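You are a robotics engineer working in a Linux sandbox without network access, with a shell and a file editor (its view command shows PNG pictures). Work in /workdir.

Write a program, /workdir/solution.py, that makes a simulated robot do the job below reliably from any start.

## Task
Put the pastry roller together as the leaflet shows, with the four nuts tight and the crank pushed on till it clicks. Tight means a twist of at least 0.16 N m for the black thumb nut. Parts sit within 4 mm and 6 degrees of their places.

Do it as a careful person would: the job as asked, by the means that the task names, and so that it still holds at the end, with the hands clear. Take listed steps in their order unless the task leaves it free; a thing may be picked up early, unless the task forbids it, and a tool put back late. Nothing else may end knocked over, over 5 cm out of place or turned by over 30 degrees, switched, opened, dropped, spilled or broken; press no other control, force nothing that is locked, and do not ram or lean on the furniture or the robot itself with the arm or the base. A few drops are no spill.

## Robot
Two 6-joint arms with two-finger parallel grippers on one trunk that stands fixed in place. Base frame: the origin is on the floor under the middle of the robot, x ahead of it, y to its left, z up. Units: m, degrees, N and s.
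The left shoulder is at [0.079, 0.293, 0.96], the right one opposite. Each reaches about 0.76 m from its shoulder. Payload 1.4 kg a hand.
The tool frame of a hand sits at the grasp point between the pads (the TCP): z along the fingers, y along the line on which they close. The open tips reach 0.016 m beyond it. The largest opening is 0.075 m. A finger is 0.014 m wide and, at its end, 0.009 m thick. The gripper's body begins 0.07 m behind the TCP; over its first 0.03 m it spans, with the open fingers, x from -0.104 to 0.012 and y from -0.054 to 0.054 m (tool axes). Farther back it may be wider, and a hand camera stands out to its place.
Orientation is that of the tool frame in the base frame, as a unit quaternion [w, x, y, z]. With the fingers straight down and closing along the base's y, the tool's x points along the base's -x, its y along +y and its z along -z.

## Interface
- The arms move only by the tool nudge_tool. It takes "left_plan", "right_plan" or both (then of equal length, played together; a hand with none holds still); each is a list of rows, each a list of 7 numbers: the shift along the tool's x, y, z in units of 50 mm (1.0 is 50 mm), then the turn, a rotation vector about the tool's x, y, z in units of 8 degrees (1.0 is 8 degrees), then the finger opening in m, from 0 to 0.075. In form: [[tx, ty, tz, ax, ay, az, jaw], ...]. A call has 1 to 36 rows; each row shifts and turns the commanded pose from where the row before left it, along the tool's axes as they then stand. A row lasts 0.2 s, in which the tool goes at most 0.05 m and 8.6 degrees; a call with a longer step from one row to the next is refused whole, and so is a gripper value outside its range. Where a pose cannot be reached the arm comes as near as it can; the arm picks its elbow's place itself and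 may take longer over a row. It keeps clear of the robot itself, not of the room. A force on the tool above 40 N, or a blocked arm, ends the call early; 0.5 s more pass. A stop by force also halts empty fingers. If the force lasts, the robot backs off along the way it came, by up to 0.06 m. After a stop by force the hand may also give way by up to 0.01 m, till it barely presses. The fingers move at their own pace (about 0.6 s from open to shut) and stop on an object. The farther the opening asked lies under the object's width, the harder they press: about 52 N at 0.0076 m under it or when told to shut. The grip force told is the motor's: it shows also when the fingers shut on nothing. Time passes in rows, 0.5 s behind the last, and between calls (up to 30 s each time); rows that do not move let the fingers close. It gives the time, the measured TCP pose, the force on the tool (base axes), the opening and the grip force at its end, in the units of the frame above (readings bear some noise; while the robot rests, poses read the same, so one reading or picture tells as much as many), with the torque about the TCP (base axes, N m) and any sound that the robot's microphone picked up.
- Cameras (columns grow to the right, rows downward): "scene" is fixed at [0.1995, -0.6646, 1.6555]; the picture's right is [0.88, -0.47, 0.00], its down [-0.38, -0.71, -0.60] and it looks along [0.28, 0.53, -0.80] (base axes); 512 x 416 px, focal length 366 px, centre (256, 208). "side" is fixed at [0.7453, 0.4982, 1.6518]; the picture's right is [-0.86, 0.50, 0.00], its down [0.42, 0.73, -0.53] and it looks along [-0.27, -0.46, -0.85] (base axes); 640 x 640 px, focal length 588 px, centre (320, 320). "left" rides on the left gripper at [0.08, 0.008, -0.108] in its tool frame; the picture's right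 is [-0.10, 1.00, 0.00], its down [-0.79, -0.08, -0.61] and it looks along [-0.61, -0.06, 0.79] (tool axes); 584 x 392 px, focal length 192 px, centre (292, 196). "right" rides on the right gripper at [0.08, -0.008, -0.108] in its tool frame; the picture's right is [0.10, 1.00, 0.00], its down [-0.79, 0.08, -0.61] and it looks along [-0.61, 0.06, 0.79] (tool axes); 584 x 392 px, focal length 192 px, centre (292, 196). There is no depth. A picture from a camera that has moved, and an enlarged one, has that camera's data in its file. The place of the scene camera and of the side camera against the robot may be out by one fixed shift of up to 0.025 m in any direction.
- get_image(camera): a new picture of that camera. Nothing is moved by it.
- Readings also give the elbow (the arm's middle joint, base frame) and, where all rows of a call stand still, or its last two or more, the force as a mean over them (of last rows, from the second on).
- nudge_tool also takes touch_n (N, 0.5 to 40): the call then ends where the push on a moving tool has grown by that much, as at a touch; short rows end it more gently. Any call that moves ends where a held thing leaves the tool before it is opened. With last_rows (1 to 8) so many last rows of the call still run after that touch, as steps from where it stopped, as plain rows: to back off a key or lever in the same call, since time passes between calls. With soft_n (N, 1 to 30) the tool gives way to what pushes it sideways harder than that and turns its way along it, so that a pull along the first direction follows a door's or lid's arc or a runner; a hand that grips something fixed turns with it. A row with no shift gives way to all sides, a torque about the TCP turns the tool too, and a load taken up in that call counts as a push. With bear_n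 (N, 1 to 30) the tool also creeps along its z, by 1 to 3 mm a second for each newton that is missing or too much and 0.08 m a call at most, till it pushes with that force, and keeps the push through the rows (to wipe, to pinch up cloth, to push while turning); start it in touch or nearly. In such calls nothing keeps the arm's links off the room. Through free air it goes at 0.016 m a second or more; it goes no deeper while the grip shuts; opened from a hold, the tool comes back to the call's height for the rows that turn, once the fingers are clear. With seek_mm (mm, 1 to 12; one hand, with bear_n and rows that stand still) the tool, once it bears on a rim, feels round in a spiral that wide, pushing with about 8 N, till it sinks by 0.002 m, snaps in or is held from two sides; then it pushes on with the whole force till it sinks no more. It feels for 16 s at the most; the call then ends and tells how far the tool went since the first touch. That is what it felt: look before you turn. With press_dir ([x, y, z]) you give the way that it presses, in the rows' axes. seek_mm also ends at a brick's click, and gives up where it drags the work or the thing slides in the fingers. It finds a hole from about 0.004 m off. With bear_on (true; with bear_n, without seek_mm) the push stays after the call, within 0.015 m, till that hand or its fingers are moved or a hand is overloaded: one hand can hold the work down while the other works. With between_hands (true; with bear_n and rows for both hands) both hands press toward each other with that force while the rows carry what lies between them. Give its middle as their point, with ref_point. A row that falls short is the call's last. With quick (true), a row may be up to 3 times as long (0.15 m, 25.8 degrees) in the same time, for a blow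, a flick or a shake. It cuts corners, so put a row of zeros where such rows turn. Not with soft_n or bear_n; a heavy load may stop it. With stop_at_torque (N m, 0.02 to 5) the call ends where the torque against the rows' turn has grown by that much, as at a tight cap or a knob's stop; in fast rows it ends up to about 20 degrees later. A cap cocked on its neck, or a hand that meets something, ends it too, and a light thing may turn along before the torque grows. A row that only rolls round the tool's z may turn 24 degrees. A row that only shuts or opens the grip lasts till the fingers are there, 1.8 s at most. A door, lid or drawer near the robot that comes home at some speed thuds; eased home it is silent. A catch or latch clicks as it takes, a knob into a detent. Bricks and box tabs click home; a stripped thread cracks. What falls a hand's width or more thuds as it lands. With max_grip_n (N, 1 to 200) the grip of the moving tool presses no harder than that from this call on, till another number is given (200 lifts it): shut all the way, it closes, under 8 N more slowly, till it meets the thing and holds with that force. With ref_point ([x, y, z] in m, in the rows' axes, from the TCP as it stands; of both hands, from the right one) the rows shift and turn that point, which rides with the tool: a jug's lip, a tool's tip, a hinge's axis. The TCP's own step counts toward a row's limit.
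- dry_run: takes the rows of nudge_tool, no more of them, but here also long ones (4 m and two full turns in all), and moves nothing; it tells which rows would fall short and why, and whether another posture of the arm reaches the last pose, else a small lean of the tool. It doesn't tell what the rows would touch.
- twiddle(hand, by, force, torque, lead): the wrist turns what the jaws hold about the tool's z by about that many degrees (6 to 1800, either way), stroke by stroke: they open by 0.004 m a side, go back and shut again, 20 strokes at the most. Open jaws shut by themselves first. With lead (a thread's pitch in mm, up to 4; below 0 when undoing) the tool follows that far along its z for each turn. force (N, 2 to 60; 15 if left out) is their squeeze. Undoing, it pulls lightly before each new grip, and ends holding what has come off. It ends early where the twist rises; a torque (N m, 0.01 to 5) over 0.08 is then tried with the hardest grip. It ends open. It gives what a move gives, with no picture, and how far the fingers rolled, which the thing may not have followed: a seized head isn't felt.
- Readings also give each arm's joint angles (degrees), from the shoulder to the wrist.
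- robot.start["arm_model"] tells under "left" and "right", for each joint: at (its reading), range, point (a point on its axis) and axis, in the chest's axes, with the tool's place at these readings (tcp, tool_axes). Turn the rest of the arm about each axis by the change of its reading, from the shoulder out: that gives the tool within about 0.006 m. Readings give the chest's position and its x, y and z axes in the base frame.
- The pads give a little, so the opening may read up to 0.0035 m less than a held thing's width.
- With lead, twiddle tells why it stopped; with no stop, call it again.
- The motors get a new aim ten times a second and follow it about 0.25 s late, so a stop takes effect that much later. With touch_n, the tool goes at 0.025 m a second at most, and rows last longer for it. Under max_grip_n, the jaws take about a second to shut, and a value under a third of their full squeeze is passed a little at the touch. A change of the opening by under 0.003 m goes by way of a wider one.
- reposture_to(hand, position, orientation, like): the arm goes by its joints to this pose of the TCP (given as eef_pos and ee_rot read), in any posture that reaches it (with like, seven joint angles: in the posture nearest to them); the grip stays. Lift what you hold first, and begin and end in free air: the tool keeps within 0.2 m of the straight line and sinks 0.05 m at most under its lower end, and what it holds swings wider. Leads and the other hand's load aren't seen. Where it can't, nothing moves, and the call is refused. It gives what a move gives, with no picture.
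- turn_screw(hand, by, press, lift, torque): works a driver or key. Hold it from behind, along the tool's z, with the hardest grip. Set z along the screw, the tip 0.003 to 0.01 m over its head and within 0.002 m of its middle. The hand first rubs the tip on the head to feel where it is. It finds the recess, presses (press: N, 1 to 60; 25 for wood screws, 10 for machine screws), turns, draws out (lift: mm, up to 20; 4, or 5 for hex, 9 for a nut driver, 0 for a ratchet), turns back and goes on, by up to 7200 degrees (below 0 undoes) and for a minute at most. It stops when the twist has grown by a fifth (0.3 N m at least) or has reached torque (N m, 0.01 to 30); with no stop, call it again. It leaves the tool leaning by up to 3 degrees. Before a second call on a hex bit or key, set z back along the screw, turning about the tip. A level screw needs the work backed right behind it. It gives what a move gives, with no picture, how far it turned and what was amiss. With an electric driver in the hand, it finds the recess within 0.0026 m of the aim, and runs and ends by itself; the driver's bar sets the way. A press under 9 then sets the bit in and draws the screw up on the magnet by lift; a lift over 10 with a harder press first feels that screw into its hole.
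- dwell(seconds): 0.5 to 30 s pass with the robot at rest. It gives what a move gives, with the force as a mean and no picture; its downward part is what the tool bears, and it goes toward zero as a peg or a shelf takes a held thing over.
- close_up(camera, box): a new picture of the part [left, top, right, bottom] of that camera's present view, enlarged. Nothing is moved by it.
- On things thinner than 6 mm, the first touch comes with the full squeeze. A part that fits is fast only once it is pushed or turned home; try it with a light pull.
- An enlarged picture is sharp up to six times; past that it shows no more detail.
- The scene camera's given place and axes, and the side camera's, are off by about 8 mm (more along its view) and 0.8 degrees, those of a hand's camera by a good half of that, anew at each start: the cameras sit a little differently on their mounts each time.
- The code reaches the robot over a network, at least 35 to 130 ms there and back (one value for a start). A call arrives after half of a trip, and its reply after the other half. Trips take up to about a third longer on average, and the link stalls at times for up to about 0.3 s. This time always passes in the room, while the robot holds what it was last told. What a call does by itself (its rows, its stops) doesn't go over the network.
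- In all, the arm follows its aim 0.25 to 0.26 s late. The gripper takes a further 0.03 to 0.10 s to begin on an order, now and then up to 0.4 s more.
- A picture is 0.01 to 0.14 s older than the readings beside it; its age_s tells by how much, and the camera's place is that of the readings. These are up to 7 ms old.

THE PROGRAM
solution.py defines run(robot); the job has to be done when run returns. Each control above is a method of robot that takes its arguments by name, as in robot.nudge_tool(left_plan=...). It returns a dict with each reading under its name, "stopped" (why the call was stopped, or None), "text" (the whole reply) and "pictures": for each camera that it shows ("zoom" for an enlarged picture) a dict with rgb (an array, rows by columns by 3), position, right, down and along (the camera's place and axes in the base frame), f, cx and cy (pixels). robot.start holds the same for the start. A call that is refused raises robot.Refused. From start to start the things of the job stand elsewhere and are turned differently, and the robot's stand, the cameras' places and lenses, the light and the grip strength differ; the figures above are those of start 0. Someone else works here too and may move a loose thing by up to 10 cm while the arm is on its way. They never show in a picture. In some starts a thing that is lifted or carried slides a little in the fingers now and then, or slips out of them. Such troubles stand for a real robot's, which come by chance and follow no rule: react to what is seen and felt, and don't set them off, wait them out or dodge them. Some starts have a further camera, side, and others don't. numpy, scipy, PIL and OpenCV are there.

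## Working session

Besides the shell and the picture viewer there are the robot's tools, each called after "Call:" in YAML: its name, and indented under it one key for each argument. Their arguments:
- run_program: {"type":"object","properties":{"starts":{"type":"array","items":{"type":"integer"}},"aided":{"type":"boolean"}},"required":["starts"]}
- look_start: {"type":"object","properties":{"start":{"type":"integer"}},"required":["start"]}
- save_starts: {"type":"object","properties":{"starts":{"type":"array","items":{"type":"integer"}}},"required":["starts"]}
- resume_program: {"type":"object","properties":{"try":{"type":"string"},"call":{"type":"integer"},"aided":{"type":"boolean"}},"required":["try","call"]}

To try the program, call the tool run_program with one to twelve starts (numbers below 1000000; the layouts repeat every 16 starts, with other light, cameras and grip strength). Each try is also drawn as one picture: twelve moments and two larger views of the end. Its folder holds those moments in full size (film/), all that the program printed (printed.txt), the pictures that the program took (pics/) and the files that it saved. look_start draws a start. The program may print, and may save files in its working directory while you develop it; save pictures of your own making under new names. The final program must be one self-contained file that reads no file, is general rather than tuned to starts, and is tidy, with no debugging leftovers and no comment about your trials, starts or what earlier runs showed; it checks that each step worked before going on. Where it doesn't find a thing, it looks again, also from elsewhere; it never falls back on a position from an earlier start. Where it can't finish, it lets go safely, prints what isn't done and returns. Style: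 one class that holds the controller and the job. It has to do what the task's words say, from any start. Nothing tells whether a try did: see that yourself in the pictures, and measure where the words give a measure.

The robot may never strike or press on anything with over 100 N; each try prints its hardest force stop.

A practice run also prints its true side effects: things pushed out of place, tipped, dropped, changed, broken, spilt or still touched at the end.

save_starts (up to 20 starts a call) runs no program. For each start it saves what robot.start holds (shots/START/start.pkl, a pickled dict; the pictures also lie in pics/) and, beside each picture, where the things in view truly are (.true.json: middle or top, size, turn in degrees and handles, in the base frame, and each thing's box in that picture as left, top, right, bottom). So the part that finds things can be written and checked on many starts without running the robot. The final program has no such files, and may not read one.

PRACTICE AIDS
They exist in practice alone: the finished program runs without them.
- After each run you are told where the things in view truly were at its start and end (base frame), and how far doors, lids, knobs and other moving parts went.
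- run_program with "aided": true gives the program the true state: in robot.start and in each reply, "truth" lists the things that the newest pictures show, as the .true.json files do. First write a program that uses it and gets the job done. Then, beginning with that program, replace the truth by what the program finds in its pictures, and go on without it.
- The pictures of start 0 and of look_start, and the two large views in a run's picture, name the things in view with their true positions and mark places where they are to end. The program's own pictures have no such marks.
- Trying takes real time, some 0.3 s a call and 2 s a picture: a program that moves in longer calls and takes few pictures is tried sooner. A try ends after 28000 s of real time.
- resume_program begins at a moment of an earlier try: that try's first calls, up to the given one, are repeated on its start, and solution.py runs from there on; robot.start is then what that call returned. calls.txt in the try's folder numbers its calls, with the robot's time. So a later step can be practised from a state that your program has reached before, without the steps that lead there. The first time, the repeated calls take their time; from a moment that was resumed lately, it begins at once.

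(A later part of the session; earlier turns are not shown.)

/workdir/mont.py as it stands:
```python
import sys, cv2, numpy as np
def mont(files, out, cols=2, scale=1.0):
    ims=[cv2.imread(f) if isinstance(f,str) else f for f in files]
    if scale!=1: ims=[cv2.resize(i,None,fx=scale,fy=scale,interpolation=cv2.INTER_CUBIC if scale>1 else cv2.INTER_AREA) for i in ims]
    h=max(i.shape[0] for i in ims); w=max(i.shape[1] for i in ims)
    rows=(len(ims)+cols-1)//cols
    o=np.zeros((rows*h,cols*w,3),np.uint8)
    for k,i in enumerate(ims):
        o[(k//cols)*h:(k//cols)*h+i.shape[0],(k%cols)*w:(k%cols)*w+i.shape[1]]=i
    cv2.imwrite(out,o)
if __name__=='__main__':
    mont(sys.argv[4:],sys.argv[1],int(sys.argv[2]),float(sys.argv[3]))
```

```bash
cd /workdir; dev/L 047_start90 1160 1480 "shut|settle"
```

```text
[1160 2329] STOPPED nudge_tool stopped in row 8 (left hand): the torque grew by the amount asked; the commanded pose is now the measured one
[1166 2336] stroke 34 (22, True) T [0.13, -0.11, 0.53] F [-3.5, -0.9, -2.1] gap 26.2
[1169 2339] base left pic 1169 score 0.57 share 0.59 innov [-3.2 -1.2 -0.7 -0.4 0.1 -0. ] -> [507.37 -84.16 743.72 -105.32] 
[1169 2339] SEATED nut [-0.4 -0.1 0.6 -0.4 0.5 -0. ] merits [0.72 0.7 ]
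[1169 2339] DUMP 14
[1169 2339] STEP 14 pan
[1173 2349] sight pan pic 1173 merit 0.49 score 0.49 share 0.97 moved [8.5 -8.1 7.1 -0.6 0.2 1. ] 
[1173 2349] PICK pan right cost 10.5 skew 0 gap 23 tool [413.1 -282.5 775.3 89.4 149.3] grip [24.5 25.5 29.8]
[1175 2353] glide True off [-4.4 -1.8 -2. 0.4 -0.3 -0.3] F [-2.7, -1.6, 0.7]
[1179 2356] inspect pan pic 1179 merit 0.69 score 0.69 share 1.00 gap 4.4 moved [-0.4 -1.1 5. -0.6 13.6 0.6] 
[1179 2356] drive failed right [11.5 24.9 112.6 42.7 29.7 103.7] [10.33 53.25 65.57 32.74 -38.01 -56.22]
[1179 2356] SETBACK the arm did not get to where it had to go
[1182 2365] release pan [269. 8.9 2.7 -104.6 0.2]
[1185 2368] sight pan pic 1185 merit 0.58 score 0.58 share 1.00 moved [0.3 0.8 -0.7 -0.4 0.6 0.6] 
[1185 2368] STEP 14 pan
[1188 2372] sight pan pic 1188 merit 0.54 score 0.54 share 0.97 moved [0.3 1.5 -2. -1.5 -0.1 0.8] 
[1188 2372] sight crank pic 1188 merit 0.60 score 0.61 share 0.81 moved [-2.2 3.5 6.1 -1.2 -0.2 -0.7] 
[1188 2372] PICK pan right cost 10.2 skew 0 gap 23 tool [409. -358.1 773.8 150.3 149.5] grip [24.5 25.5 29.8]
[1194 2379] inspect pan pic 1194 merit 0.65 score 0.65 share 0.68 gap 1.5 moved [0.5 -0.2 -0.4 0.1 -0.5 0.6] 
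[1194 2379] drive failed right [-7.1 10.2 136.4 -0.5 9.1 20.2] [14.47 63.32 45.11 50.31 -25.16 -56.75]
[1194 2379] SETBACK the arm did not get to where it had to go
[1196 2385] release pan [247.9 20. 3.9 -104.6 0.3]
[1199 2388] sight pan pic 1199 merit 0.53 score 0.53 share 0.97 moved [-0. -0.4 -3.2 1.1 0.8 0.3] 
[1199 2388] STEP 14 pan
[1202 2391] sight pan pic 1202 merit 0.52 score 0.52 share 0.97 moved [0.5 -0.8 0.5 -1.6 0.2 1. ] 
[1202 2391] sight feed table pic 1202 merit 0.51 score 0.78 share 0.53 moved [-2.4 -1.8 6.8 -0.3 0.4 -0.1] 
[1202 2391] PICK pan right cost 15.8 skew 0 gap 23 tool [425.9 -339.3 774.3 151. 149. ] grip [24.5 25.5 29.8]
[1207 2398] inspect pan pic 1207 merit 0.65 score 0.65 share 0.71 gap 1.7 moved [-1.2 -0.4 0.8 0. 0.5 0.6] 
[1207 2398] drive failed right [-2.2 13.5 131.8 1.6 12.8 24. ] [14.04 62.04 47.77 48.53 -26.03 -56.96]
[1207 2398] SETBACK the arm did not get to where it had to go
[1209 2404] release pan [261. 34.4 3.3 -104.9 0.5]
[1212 2406] sight pan pic 1212 merit 0.57 score 0.57 share 0.97 moved [2.9 2. -1.6 -0.6 0.8 0.7] 
[1212 2406] STEP 14 pan
[1215 2423] sight pan pic 1215 merit 0.53 score 0.53 share 0.95 moved [-0.4 1.8 -1.4 -1.1 0.3 0.1] 
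[1215 2423] sight crank pic 1215 merit 0.55 score 0.55 share 0.95 moved [0.6 1. -1.1 -0.6 -1.3 0.1] 
[1215 2423] sight feed table pic 1215 merit 0.75 score 0.75 share 0.44 moved [-1.8 -2.3 -0.3 0.3 0.1 -0.3] 
[1218 2427] sight pan pic 1218 merit 0.72 score 0.72 share 0.75 moved [3.9 2.5 2.3 -0.3 -2.1 -0.7] 
[1218 2427] sight crank pic 1218 merit 0.47 score 0.47 share 1.00 moved [-0.7 -1.2 -0.3 -0.2 0.2 0. ] 
[1218 2427] sight feed table pic 1218 merit 0.70 score 0.70 share 1.00 moved [1. -1. -2.9 -0. 0.6 -0. ] 
[1221 2431] sight pan pic 1221 merit 0.63 score 0.63 share 0.98 moved [-1.9 -2.1 -0.6 0.8 1.3 0.2] 
[1221 2431] sight crank pic 1221 merit 0.54 score 0.54 share 0.99 moved [-2. 0.7 1.9 0.1 0.1 0.1] 
[1221 2431] sight feed table pic 1221 merit 0.76 score 0.76 share 0.44 moved [-0. 2.7 3.2 -0.2 -0.7 0.1] 
[1221 2431] PICK pan right cost 20.2 skew 0 gap 23 tool [451.9 -366.8 775.6 149.6 149.7] grip [4.5 25.5 29.8]
[1229 2440] inspect pan pic 1229 merit 0.61 score 0.61 share 0.78 gap 1.6 moved [0.5 -0.1 2.6 0.6 -0.1 0.3] 
[1229 2440] drive failed right [-7. 18.3 125.1 2.9 10.4 21. ] [15.98 68.42 34.57 55.27 -25.36 -54.93]
[1229 2440] SETBACK the arm did not get to where it had to go
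[1231 2450] release pan [117.2 -187.7 2.2 15.7 0.3]
[1234 2453] sight pan pic 1234 merit 0.69 score 0.69 share 1.00 moved [-0.5 -0.7 -1.9 -1.8 0.2 1.5] 
[1234 2453] STEP 14 pan
[1237 2467] sight pan pic 1237 merit 0.55 score 0.55 share 0.71 moved [0.8 2.2 0.7 0.5 0.8 -0.1] 
[1240 2471] sight pan pic 1240 merit 0.59 score 0.59 share 1.00 moved [1. -1.4 -0.4 -0.9 0.1 0.5] 
[1240 2471] PICK pan right cost 21.6 skew 0 gap 23 tool [322.6 -176.5 769.7 -89.7 141.3] grip [25.5 25.5 29.1]
[1245 2477] inspect pan pic 1245 merit 0.71 score 0.71 share 0.89 gap 1.8 moved [0.1 -0.5 1.4 -0.2 0.5 0.1] 
[1247 2483] inspect pan pic 1247 merit 0.71 score 0.71 share 0.91 gap 1.8 moved [-0.1 0.1 0. 0.5 0.2 -0.2] 
[1248 2483] base right pic 1248 score 0.57 share 0.52 innov [-0.7 -0. -2.7 -0.4 0. 0. ] -> [507.78 -83.85 743.29 -105.28] 
[1250 2485] inspect pan pic 1250 merit 0.69 score 0.69 share 0.91 gap 1.8 moved [-0.1 0. -0. 0.1 -0.1 0.1] 
[1251 2485] base right pic 1251 score 0.60 share 0.48 innov [-0.2 0.1 -2.1 -0.3 0.1 -0. ] -> [508.05 -83.83 743. -105.27] 
[1252 2487] ENTER True aim [0. 78. 41.4 -0. 0. ] at [0.9 77.1 39.2 -0. 0.3] F [2.34 -4.02 -0.32]
[1253 2488] ENTER True aim [0. 78. 41.4 -0. 0. ] at [-0.2 77.2 40.6 0.1 0.3] F [0.7 -2.19 -0.21]
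[1254 2488] release pan [-0.3 77.5 38.3 0.1 0.3]
[1256 2491] glide True off [1.7 1.6 9. 0.4 -0.3 -0.4] F [2.3, -0.3, -0.8]
[1257 2491] base right pic 1257 score 0.61 share 0.58 innov [0.1 -0.5 -1.1 -0.4 0.1 -0. ] -> [508.2 -83.95 742.86 -105.28] 
[1257 2491] SEATED pan [0.1 0.3 -0.9 -0.3 -0.2 1.1] merits [0.52 0.45 0.52 0.31 0.32 0.3 0.16 0.2 ]
[1257 2491] DUMP 15
[1257 2491] STEP 15 feed table
[1260 2499] sight feed table pic 1260 merit 0.75 score 0.75 share 1.00 moved [-2.1 0.1 -2.7 0.3 -0.2 0.2] 
[1260 2499] PICK feed table right cost 3.3 skew 0 gap 74 tool [577.1 -275.8 826.9 -166.3 159.7] grip [-3.4 0. 85.3]
[1265 2507] glide True off [-3.6 -0.7 -6.9 -0.3 0.9 0.2] F [0.0, 0.5, -2.4]
[1266 2507] inspect feed table pic 1266 merit 0.73 score 0.74 share 0.97 gap 53.2 moved [-3. -0.1 -2. -0.2 -0.1 0.2] 
[1268 2513] inspect feed table pic 1268 merit 0.78 score 0.78 share 0.97 gap 53.2 moved [-0.2 -0. 0.1 0.1 0.2 -0. ] 
[1269 2513] base right pic 1269 score 0.63 share 0.28 innov [-3.2 -1.4 -1.6 -0.4 0.3 0.3] -> [508.03 -83.7 742.77 -105.27] 
[1272 2515] inspect feed table pic 1272 merit 0.76 score 0.77 share 0.97 gap 53.2 moved [-0. -0. 0. -0. 0. -0.1] 
[1273 2515] base right pic 1273 score 0.67 share 0.26 innov [-2.5 -0.8 -0.9 -0.4 0.3 0.2] -> [507.99 -83.37 742.67 -105.24] 
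[1274 2518] ENTER True aim [0. -77.7 15. 180. 0. ] at [-1.3 -77.8 17.5 -179.9 0.3] F [1.68 0.65 2.31]
[1275 2519] ENTER True aim [0. -77.7 15. 180. 0. ] at [-1.3 -77.8 17.5 -179.9 0.3] F [1.17 0.2 3.01]
[1276 2520] release feed table [-3. -78.5 17.1 -179.8 0.7]
[1279 2522] base right pic 1279 score 0.55 share 0.30 innov [-1.3 -0.7 -0.4 -0.4 0.3 0. ] -> [508.03 -83.12 742.7 -105.21] 
[1279 2522] SEATED feed table [-0.2 0. -0.6 -0.1 -0.4 -0.2] merits [0.64 0.65 0.64 0.32 0.3 0.3 0.29 0.28]
[1279 2522] DUMP 16
[1279 2522] STEP 16 crank
[1282 2532] sight crank pic 1282 merit 0.52 score 0.52 share 1.00 moved [3.7 -3.3 -0.6 -0.4 0.5 0.7] 
[1282 2532] PICK crank right cost 20.6 skew 0 gap 71 tool [488.2 -453. 766.3 -179.2 163.1] grip [39.5 46.6 11.3]
[1288 2540] inspect crank pic 1288 merit 0.60 score 0.61 share 0.95 gap 50.1 moved [-3.5 -0.5 -0.8 0.1 -1.4 0.4] 
[1290 2549] release crank [228.3 45.3 18.5 -75. 1.9]
[1293 2552] sight crank pic 1293 merit 0.49 score 0.49 share 1.00 moved [-2.6 1.6 -1.6 -2. -1.5 -0.7] 
[1296 2557] sight crank pic 1296 merit 0.64 score 0.65 share 1.00 moved [2.8 2.5 -1.9 -1.4 -1.2 -0.5] 
[1296 2557] PICK crank right cost 10.2 skew 0 gap 71 tool [449.6 -375.4 763.9 87.5 152. ] grip [39.5 56.4 11.3]
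[1301 2565] glide True off [2.2 -4. -4.8 -0.2 -0.4 -0.2] F [0.3, 0.5, -1.3]
[1302 2565] inspect crank pic 1302 merit 0.72 score 0.73 share 0.95 gap 49.7 moved [-1.1 0.2 2.4 0.4 1.3 -0.6] 
[1304 2571] inspect crank pic 1304 merit 0.71 score 0.71 share 0.95 gap 49.7 moved [-0.1 -0.1 -0. -0. 0.3 -0. ] 
[1305 2571] base right pic 1305 score 0.60 share 0.40 innov [0.3 2.2 -0.2 -0.1 -0.2 0. ] -> [508.37 -83.28 742.9 -105.13] 
[1310 2575] inspect crank pic 1310 merit 0.70 score 0.70 share 0.95 gap 49.7 moved [0.1 -0.1 -0.1 -0.1 -0.1 -0.1] 
[1311 2575] base right pic 1311 score 0.60 share 0.39 innov [1.2 2.3 -0.8 -0.2 -0. -0.2] -> [508.58 -83.74 743.09 -105.14] 
[1313 2576] inspect crank pic 1313 merit 0.69 score 0.69 share 0.95 gap 49.7 moved [0.1 -0.2 -0.2 -0.1 -0. 0.1] 
[1314 2576] base right pic 1314 score 0.60 share 0.39 innov [1.5 2.1 -0.7 -0.2 -0. -0.3] -> [508.76 -84.27 743.27 -105.21] 
[1315 2579] ENTER True aim [90. -0. 75. -0. 52.5] at [98.1 1.9 73.7 -0.3 52.7] F [2.23 -0.94 -0.8 ]
[1316 2581] ENTER True aim [90. -1.2 75.8 -0. 52.5] at [92.3 -1.6 74.2 0.2 52.3] F [1.18 -1.64 -0.61]
[1317 2582] ENTER True aim [86. -1.2 75.8 -0. 52.5] at [87.4 -0.9 74.3 0.2 52.3] F [1.33 -2.95 -1.31]
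[1318 2584] glide True off [-1.9 -5.5 -1.2 0.8 0.5 -0.3] F [-1.7, -1.2, -0.8]
[1319 2585] glide True off [-3.4 -10.6 -0.3 1.9 0.3 -0.1] F [-2.4, -2.4, 0.1]
[1320 2586] glide True off [-5.2 -16.4 -0.3 2.5 0.6 -0.4] F [-4.7, -3.0, 0.6]
[1321 2587] glide True off [-7. -21.2 0.7 3.6 0.7 -0.5] F [-5.1, -5.1, 1.9]
[1322 2589] glide True off [-9. -27.2 1.3 4.7 1.1 -0.7] F [-5.9, -5.6, 1.7]
[1323 2590] glide True off [-11.4 -32.1 1.8 6. 1.1 -0.8] F [-6.7, -7.4, 1.9]
[1324 2591] glide True off [-13.2 -38.3 2.3 7.1 1.3 -0.9] F [-7.1, -9.1, 3.8]
[1325 2592] glide True off [-15.2 -43.3 3. 8.3 1.4 -1.3] F [-7.0, -9.2, 3.1]
[1325 2592] PUSH False 48 mm F [10.71 -4.34 3.1 ]
[1326 2595] release crank [89.7 1.7 75. -0.1 52.5]
[1330 2600] base right pic 1330 score 0.57 share 0.61 innov [3.3 -4.3 -1.4 -0.5 -0.1 -0.2] -> [507.85 -84.82 742.63 -105.3 ] 
[1332 2605] base right pic 1332 score 0.19 share 0.57 innov [1.3 -0.7 -3.4 -0.1 -0.4 0.3] -> [507.85 -84.82 742.63 -105.3 ] FAILED
[1332 2605] base right pic 1332 score 0.22 share 0.56 innov [3.6 -2.6 -1.8 -0. 0.1 -0.3] -> [507.85 -84.82 742.63 -105.3 ] FAILED
[1332 2605] SETBACK the base is not where it was
[1335 2607] base right pic 1335 score 0.69 share 0.60 innov [-5.5 -1.3 -1.1 -0.3 0.1 5.6] -> [505.54 -84.44 742.61 -105.19] 
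[1335 2607] STEP 16 crank
[1337 2611] base right pic 1337 score 0.59 share 0.62 innov [2.8 -0.9 -1.6 -0.4 -0.1 -0.3] -> [505.45 -86.11 742.78 -105.43] 
[1339 2616] base right pic 1339 score 0.56 share 0.54 innov [1.4 -4.8 -4.5 -0.6 -0.2 0.2] -> [504.25 -86.99 742.9 -105.48] 
[1341 2623] base right pic 1341 score 0.62 share 0.48 innov [-0.1 4.6 -1.1 0. -0. -0.3] -> [505.59 -87.4 742.14 -105.56] 
[1341 2623] SETBACK the crank is not on the base
[1347 2635] search crank 3
[1373 2679] search crank 12 [214.2 579.1 757.2 179.6 2.2] 0.30
[1380 2722] search crank 3 [233. 592.6 752.5 -91. 175.9] 0.33
[1405 2763] search crank 12 [736.9 -215.5 753.4 102.8 14. ] 0.32
[1411 2804] search crank 3 [739.3 -227.5 759. 89.6 10.6] 0.37
[1411 2804] REFIND crank [487.8 -174.3 820.5 -105.6 52.8] -> [487.8 -174.3 820.5 -105.6 52.8] missing
[1411 2804] STEP 16 crank
[1417 2822] search crank 3
[1443 2866] search crank 12
[1469 2931] search crank 12 [734.6 -222.4 762.3 97.7 10.2] 0.31
[1475 2972] search crank 3 [680.5 -160.5 754.6 -0.7 162.6] 0.34
[1475 2972] REFIND crank [487.8 -174.3 820.5 -105.6 52.8] -> [487.8 -174.3 820.5 -105.6 52.8] missing
[1478 2989] sight crank pic 1478 merit 0.13 score 0.19 share 0.68 moved [-11.7 -52.6 -38.9 0.4 -2.3 -2.6] FAILED
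[1478 2989] SETBACK the crank is not where it was
```

```bash
cd /workdir; for r in runs/0{38,43,45,46,47}_start*; do if grep -q PUSH $r/log.txt; then echo == $r; grep -B12 -A3 PUSH $r/log.txt | grep -E "ENTER|PUSH|NOTE|release|glide" | tail -n 9| sed -E 's/  +/ /g; s/\[ /[/g' | cut -c1-120; grep "SEATED crank" $r/log.txt | cut -c1-80; fi; done; python3 mont.py /tmp/m.png 2 1.2 runs/047_start90/o1313_hand.jpg runs/047_start90/o1341_seat.jpg runs/047_start90/o0958_base.jpg runs/047_start90/o1332_base.jpg
```

```text
== runs/038_start32
[916 1843] ENTER False aim [87. -0. 75. 0. 45.] at [116.5 2.1 78.6 -0.3 46.8] F [0.76 -0.41 0.5 ]
[917 1844] NOTE right hand out of reach, approached as far as the arm can row 1 (row 1: the arm would meet the robot's b
[917 1844] glide False off [-8. -2.3 4.8 -2.4 -0.3 -0.7] F [3.1, 1.4, -0.6]
[921 1846] NOTE right hand out of reach, approached as far as the arm can row 1 (row 1: the arm would meet the robot's b
[921 1846] glide False off [-3.6 -0.6 1.1 -0.4 0. -0.1] F [0.6, 0.2, -1.5]
[924 1854] ENTER True aim [87. -0. 75. 0. 45.] at [89. 1.9 72.8 -0.5 44.7] F [1.15 1.35 -0.7 ]
[925 1855] NOTE heard snap
[925 1855] PUSH True 6 mm F [2.85 0.55 -1.3 ]
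[926 1856] release crank [86.4 0. 72.8 -0.1 44.5]
[930 1866] SEATED crank [  1.4   0.3  -1.1 -96.4   1.    0.6] merits [0.26 0.29 
== runs/043_start33
[879 1602] ENTER True aim [87. -0. 75. -0. 0.] at [89.5 -1. 75.2 -0.2 0.1] F [0.72 -1.89 -0.7 ]
[880 1603] glide True off [-0.9 -5.9 -0.2 0.1 -0.1 0.1] F [-1.2, -1.4, 0.7]
[881 1604] glide True off [-1.2 -10.9 0.1 0.2 -0.8 0.2] F [-1.2, -3.9, -0.6]
[882 1605] NOTE heard snap
[882 1605] glide True off [-1.2 -14.8 0.6 0.3 -1.5 0.1] F [-1.8, -4.0, 1.2]
[882 1605] PUSH True 18 mm F [4.01 -1.77 1.2 ]
[883 1607] release crank [88.1 0.7 74.1 -0.4 1.5]
[887 1613] SEATED crank [  2.6  -1.    0.3 -87.9   0.1  -0.6] merits [0.29 0.27 
== runs/045_start48
[913 2016] ENTER True aim [90. -0. 75. 0. 0.] at [96.7 0.1 73.9 0.9 1.4] F [2.52 0.81 0.1 ]
[914 2018] ENTER True aim [90. -0. 75.7 0. 0. ] at [92.6 -0.1 75.2 0.3 0.5] F [0.97 0.32 -1.5 ]
[915 2019] ENTER True aim [85. -0. 75.7 0. 0. ] at [87.6 0.1 74.8 0.2 0.6] F [1.68 0.3 -0. ]
[916 2020] glide True off [-5.5 0.7 -0.7 1. -0.2 -0.4] F [-3.1, -1.7, 0.4]
[917 2022] glide True off [-10.6 0.6 -0.3 2.1 -0.1 -0.3] F [-2.9, -0.6, 0.1]
[918 2023] NOTE heard snap
[918 2023] glide True off [-15.1 0.5 -0. 3. -0.2 -0.5] F [-6.4, -2.8, 2.5]
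[918 2023] PUSH True 18 mm F [6.01 3.56 2.5 ]
[919 2024] release crank [85.4 -1.2 74.4 0.3 0.8]
[923 2032] SEATED crank [  1.6   0.8   0.  -87.    1.6   0.9] merits [0.26 0.31 
== runs/045_start79
[828 1871] ENTER True aim [90. -0. 75. 0. 7.5] at [89.9 0.8 74.4 0.3 7.4] F [0.69 0.15 -0.41]
[829 1872] ENTER True aim [85. -0. 75. 0. 7.5] at [87.1 -0.1 74.3 0.4 7.5] F [2.78 -1.09 -1.62]
[830 1873] glide True off [-5.9 0.9 -0.3 1.2 0.2 -0.4] F [-4.3, -1.2, 3.0]
[831 1874] NOTE heard snap
[831 1874] glide True off [-11. 1.5 -0.4 2.1 0.4 -0.2] F [-7.0, -1.5, 1.6]
[831 1874] PUSH True 12 mm F [6.86 2.04 1.6 ]
[832 1875] release crank [84.7 -0.5 74.5 0.8 7.3]
[836 1883] SEATED crank [  2.    0.2   0.  -97.    0.6   1.1] merits [0.25 0.31 
== runs/046_start64
[865 1900] ENTER True aim [90. 0. 75. -0. 7.5] at [89.6 -0.4 75.6 0. 7.6] F [2.23 -0.11 -1.61]
[866 1901] ENTER True aim [85. 0. 75. -0. 7.5] at [87.8 -0.5 74.8 0.4 7.5] F [1.46 0.39 -0.6 ]
[867 1902] glide True off [-6.6 1.5 0.3 1.2 0.2 -0.6] F [-2.8, 0.2, 0.2]
[868 1904] NOTE heard snap
[868 1904] glide True off [-11.2 1.1 0.3 1.9 0.3 -0.7] F [-6.5, -1.5, 2.4]
[868 1904] PUSH True 12 mm F [6.26 2.31 2.4 ]
[869 1905] release crank [85.8 -1.1 76. 0.7 8. ]
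[873 1913] SEATED crank [  1.9   0.5  -1.  -94.8   1.2   1.1] merits [0.24 0.31 
== runs/046_start66
[806 1674] ENTER True aim [90. -0.3 76.2 -0. 22.5] at [92.2 0.6 74.3 0.4 22.9] F [0.46 2.97 -0.8 ]
[807 1675] ENTER True aim [85. -0.3 76.2 -0. 22.5] at [87.7 0.1 74.2 0.3 22.9] F [0.05 2.96 -1. ]
[808 1676] glide True off [1.9 -4.9 -1.8 0.3 0.3 -0.4] F [0.7, -0.7, -2.2]
[809 1677] glide True off [3.5 -9.2 -1.1 1. -0. -0.6] F [6.2, -1.3, -0.7]
[810 1678] NOTE heard snap
[810 1678] glide True off [4.3 -13.6 -1.1 1.2 -0. -0.5] F [-0.3, -3.6, -1.2]
[810 1678] PUSH True 18 mm F [3.45 -1.09 -1.2 ]
[811 1680] release crank [85. 0.1 73.2 0.2 22.5]
[813 1682] glide True off [-0.2 -0.2 7.4 -0.1 -0.8 -0. ] F [-2.9, 0.6, -0.6]
[815 1686] SEATED crank [  1.6  -0.1   1.5 -88.3  -1.    0.4] merits [0.41 0.41 
== runs/046_start77
[880 1887] glide True off [-1. -1.7 -5.9 -0.7 0.2 -0. ] F [2.2, 1.0, -1.1]
[888 1893] ENTER True aim [89.9 -0. 75. -0. 37.5] at [99.4 0.6 73.6 0.4 37.3] F [5.29 0.11 -1.48]
[889 1896] ENTER True aim [89.9 -0.3 75.8 -0. 37.5] at [98.7 0.5 72.2 0.3 37.3] F [5.03 0.48 -1.48]
[890 1898] ENTER True aim [89.9 -0.2 78. -0. 37.5] at [90. 0.6 75.6 -0. 37.6] F [5.04 0.92 -0.99]
[891 1899] ENTER True aim [84.9 -0.2 78. -0. 37.5] at [87.5 1.2 75.9 0. 37.5] F [3.78 0.69 -1.99]
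[892 1900] NOTE heard snap
[892 1900] glide True off [4.2 3.6 -1.9 1.2 -0.2 0. ] F [1.4, 1.4, -1.1]
[892 1900] PUSH True 6 mm F [1.89 0.58 -1.1 ]
[893 1901] release crank [85.1 0.9 76.3 0.3 37. ]
[896 1904] SEATED crank [  2.2  -0.7   0.4 -92.3  -0.1   1.6] merits [0.29 0.29 
== runs/047_start83
[763 1569] ENTER True aim [90. 0.8 74.2 -0. 30. ] at [97.3 -1.5 74.2 0.4 30. ] F [1.68 -1.41 -0.4 ]
[764 1572] ENTER True aim [90. 3.7 75.6 -0. 30. ] at [97.1 3.1 75.7 0.6 29.8] F [2.02 -2.09 -0.8 ]
[765 1574] ENTER True aim [90. -0.4 75.9 -0. 30. ] at [96.9 -1.7 76. 0.6 30. ] F [2.2 0.12 -0.31]
[766 1576] ENTER True aim [90. 1.9 73. -0. 30. ] at [91.3 -0.2 72.8 0.3 30.2] F [0.06 -1. 0.3 ]
[767 1577] ENTER True aim [86. 1.9 73. -0. 30. ] at [88.1 0.9 73. 0.1 30.1] F [1.02 -2.05 -1. ]
[769 1579] NOTE heard snap
[769 1579] glide True off [-1.7 -9. -0.4 1.1 0.2 0. ] F [-0.2, -2.3, 2.1]
[769 1579] PUSH True 12 mm F [2.31 -0.07 2.1 ]
[770 1581] release crank [85.3 0.4 73.1 -0. 29.9]
[774 1588] SEATED crank [ -0.6  -0.2  -0.5 -83.3   1.6   0.5] merits [0.28 0.28 
== runs/047_start84
[847 1714] ENTER True aim [90. 0. 75. -0. 7.5] at [92.6 -0.4 74.9 0.1 7.6] F [0.52 -0.38 -0.7 ]
[848 1714] ENTER True aim [86. 0. 75. -0. 7.5] at [88. -0.5 74.8 -0.1 7.5] F [-0.18 -0.61 -1.3 ]
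[849 1716] glide True off [-0.5 -5.4 -0.6 0.4 0.2 -0.3] F [-2.5, -0.7, -0.7]
[850 1717] NOTE heard snap
[850 1717] glide True off [-0.4 -8.9 -0.5 1.2 0.2 -0.7] F [-3.2, -3.0, -0.1]
[850 1717] PUSH True 12 mm F [3.14 -3.06 -0.1 ]
[851 1718] release crank [86.7 0.8 75.3 0.4 7.3]
[855 1723] SEATED crank [  0.8   0.3  -0.8 -95.2   0.9  -0.5] merits [0.28 0.24 
== runs/047_start85
[806 1747] ENTER True aim [90. 0. 75. -0. 15.] at [94. -0.4 72.7 -0.1 15.1] F [-0.01 0.5 0.2 ]
[807 1748] ENTER True aim [86. 0. 75. -0. 15.] at [90.9 -0.8 73.1 -0. 15.2] F [0.86 1.92 0.6 ]
[807 1748] glide True off [-0.9 -5. -2.1 -0.1 0.2 0. ] F [1.9, -0.9, 0.6]
[808 1749] glide True off [-0.8 -6.4 -1.7 0.6 0.2 -0.3] F [-1.1, -1.8, 0.7]
[809 1751] glide True off [-0.9 -9.7 -1.3 0.9 0.2 -0.3] F [-1.0, -1.6, 0.6]
[810 1752] NOTE heard snap
[810 1752] glide True off [-1.1 -13.8 -1.3 1.4 0.2 -0.2] F [-1.1, -2.6, 1.7]
[810 1752] PUSH True 18 mm F [2.62 -1.05 1.7 ]
[811 1753] release crank [87. -0.9 74.5 0.1 15.1]
[815 1759] SEATED crank [  1.1  -0.2   0.2 -81.4   0.   -0.6] merits [0.27 0.28 
== runs/047_start86
[802 1759] ENTER True aim [90. -0. 75. -0. 7.5] at [90.8 -0.5 74.7 0.4 7.4] F [0.09 -3.41 -2.01]
[803 1760] ENTER True aim [86. -0. 75. -0. 7.5] at [87.5 -0.3 74.9 0.4 7.4] F [0.15 -0.81 -0.6 ]
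[804 1761] glide True off [0.1 -5.3 0. 0.4 -0.1 -0.5] F [-2.1, -1.2, -1.4]
[805 1762] glide True off [0.8 -9.8 0.4 1. -0.1 -0.8] F [-2.6, -3.2, -0.5]
[806 1763] NOTE heard snap
[806 1763] glide True off [1.1 -13.9 0.2 1.9 0. -0.8] F [-3.0, -3.3, -0.5]
[806 1763] PUSH True 18 mm F [3.1 -3.2 -0.5]
[807 1765] release crank [87.8 0.5 75.3 0.5 7.6]
[809 1768] glide True off [9.3 0.9 2.4 -0.6 -3. -0.3] F [3.7, -0.4, -0.2]
[811 1770] SEATED crank [  0.8   0.4   1.2 -94.2   0.5  -1. ] merits [0.22 0.23 
== runs/047_start87
[732 1576] ENTER True aim [90. -0. 75. 0. 0.] at [90.4 0.3 74.7 0.2 0.5] F [-0.01 1.71 -1.3 ]
[733 1577] ENTER True aim [86. -0. 75. 0. 0.] at [89. 0.3 74.7 0.3 0.6] F [0.66 1.44 -0.8 ]
[735 1580] NOTE heard snap
[735 1580] glide True off [1.8 -8.7 0.6 1.9 0. -0.4] F [2.6, -2.7, -1.1]
[735 1580] PUSH True 12 mm F [2.98 2.27 -1.1 ]
[736 1581] release crank [89.3 0.8 74.4 0.1 2.2]
[740 1586] SEATED crank [  3.2  -0.7   0.8 -87.6  -0.3  -0.9] merits [0.38 0.41 
== runs/047_start90
[1319 2585] glide True off [-3.4 -10.6 -0.3 1.9 0.3 -0.1] F [-2.4, -2.4, 0.1]
[1320 2586] glide True off [-5.2 -16.4 -0.3 2.5 0.6 -0.4] F [-4.7, -3.0, 0.6]
[1321 2587] glide True off [-7. -21.2 0.7 3.6 0.7 -0.5] F [-5.1, -5.1, 1.9]
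[1322 2589] glide True off [-9. -27.2 1.3 4.7 1.1 -0.7] F [-5.9, -5.6, 1.7]
[1323 2590] glide True off [-11.4 -32.1 1.8 6. 1.1 -0.8] F [-6.7, -7.4, 1.9]
[1324 2591] glide True off [-13.2 -38.3 2.3 7.1 1.3 -0.9] F [-7.1, -9.1, 3.8]
[1325 2592] glide True off [-15.2 -43.3 3. 8.3 1.4 -1.3] F [-7.0, -9.2, 3.1]
[1325 2592] PUSH False 48 mm F [10.71 -4.34 3.1 ]
[1326 2595] release crank [89.7 1.7 75. -0.1 52.5]
== runs/047_start91
[761 1626] glide True off [-0.7 -20.7 2.7 3.3 1.1 -0.8] F [-3.3, -6.5, 2.9]
[762 1628] glide True off [-0.6 -27.7 3.6 4.5 1.3 -1.1] F [-4.6, -8.3, 3.4]
[763 1629] glide True off [0.1 -33.1 4.8 5.4 1.5 -1.1] F [-4.1, -9.1, 3.4]
[764 1630] glide True off [0.2 -39.4 5.3 6.7 1.8 -1.4] F [-5.2, -11.8, 4.1]
[765 1631] glide True off [-0.1 -45.5 6.6 7.9 2.3 -2.1] F [-4.0, -11.7, 4.6]
[766 1633] glide True off [0.6 -51.3 8. 8.8 2.4 -2.2] F [-3.5, -13.4, 5.7]
[766 1633] PUSH False 48 mm F [12.78 -5.34 5.7 ]
[767 1635] release crank [92.6 -1.3 76. -0.2 44.8]
[769 1638] glide True off [3.3 6.3 -0.7 -1.1 -0.9 0.4] F [-0.9, -1.4, -1.1]
== runs/047_start92
[853 1862] ENTER True aim [90. -0.8 76.7 0. 15. ] at [97.7 0. 74.3 0.6 14.9] F [2.29 -0.44 -2.51]
[854 1864] ENTER True aim [90. -1.6 75.2 0. 15. ] at [90.8 -0.3 74.4 -0. 15.1] F [1.79 0.18 -1.21]
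[855 1865] ENTER True aim [86. -1.6 75.2 0. 15. ] at [87.3 -0.1 74.1 -0. 15.1] F [1.88 -0.41 -1.81]
[856 1866] glide True off [-0.6 5.7 -0.2 1.2 0.1 -0.3] F [0.0, 3.4, -2.2]
[857 1868] glide True off [-0.1 10.4 0.2 2.1 0.1 -0.7] F [0.5, 3.3, -2.1]
[858 1869] NOTE heard snap
[858 1869] glide True off [0.3 13.2 1.3 2.9 0.2 -0.9] F [0.4, 5.5, -1.0]
[858 1869] PUSH True 18 mm F [5.5 0.45 -1. ]
[859 1871] release crank [85.6 0.4 73.3 0.8 15.1]
[865 1887] SEATED crank [ 0.2 -0.5  0.4 -2.3 -0.1  0.5] merits [0.74 0.73 0.71 0
```

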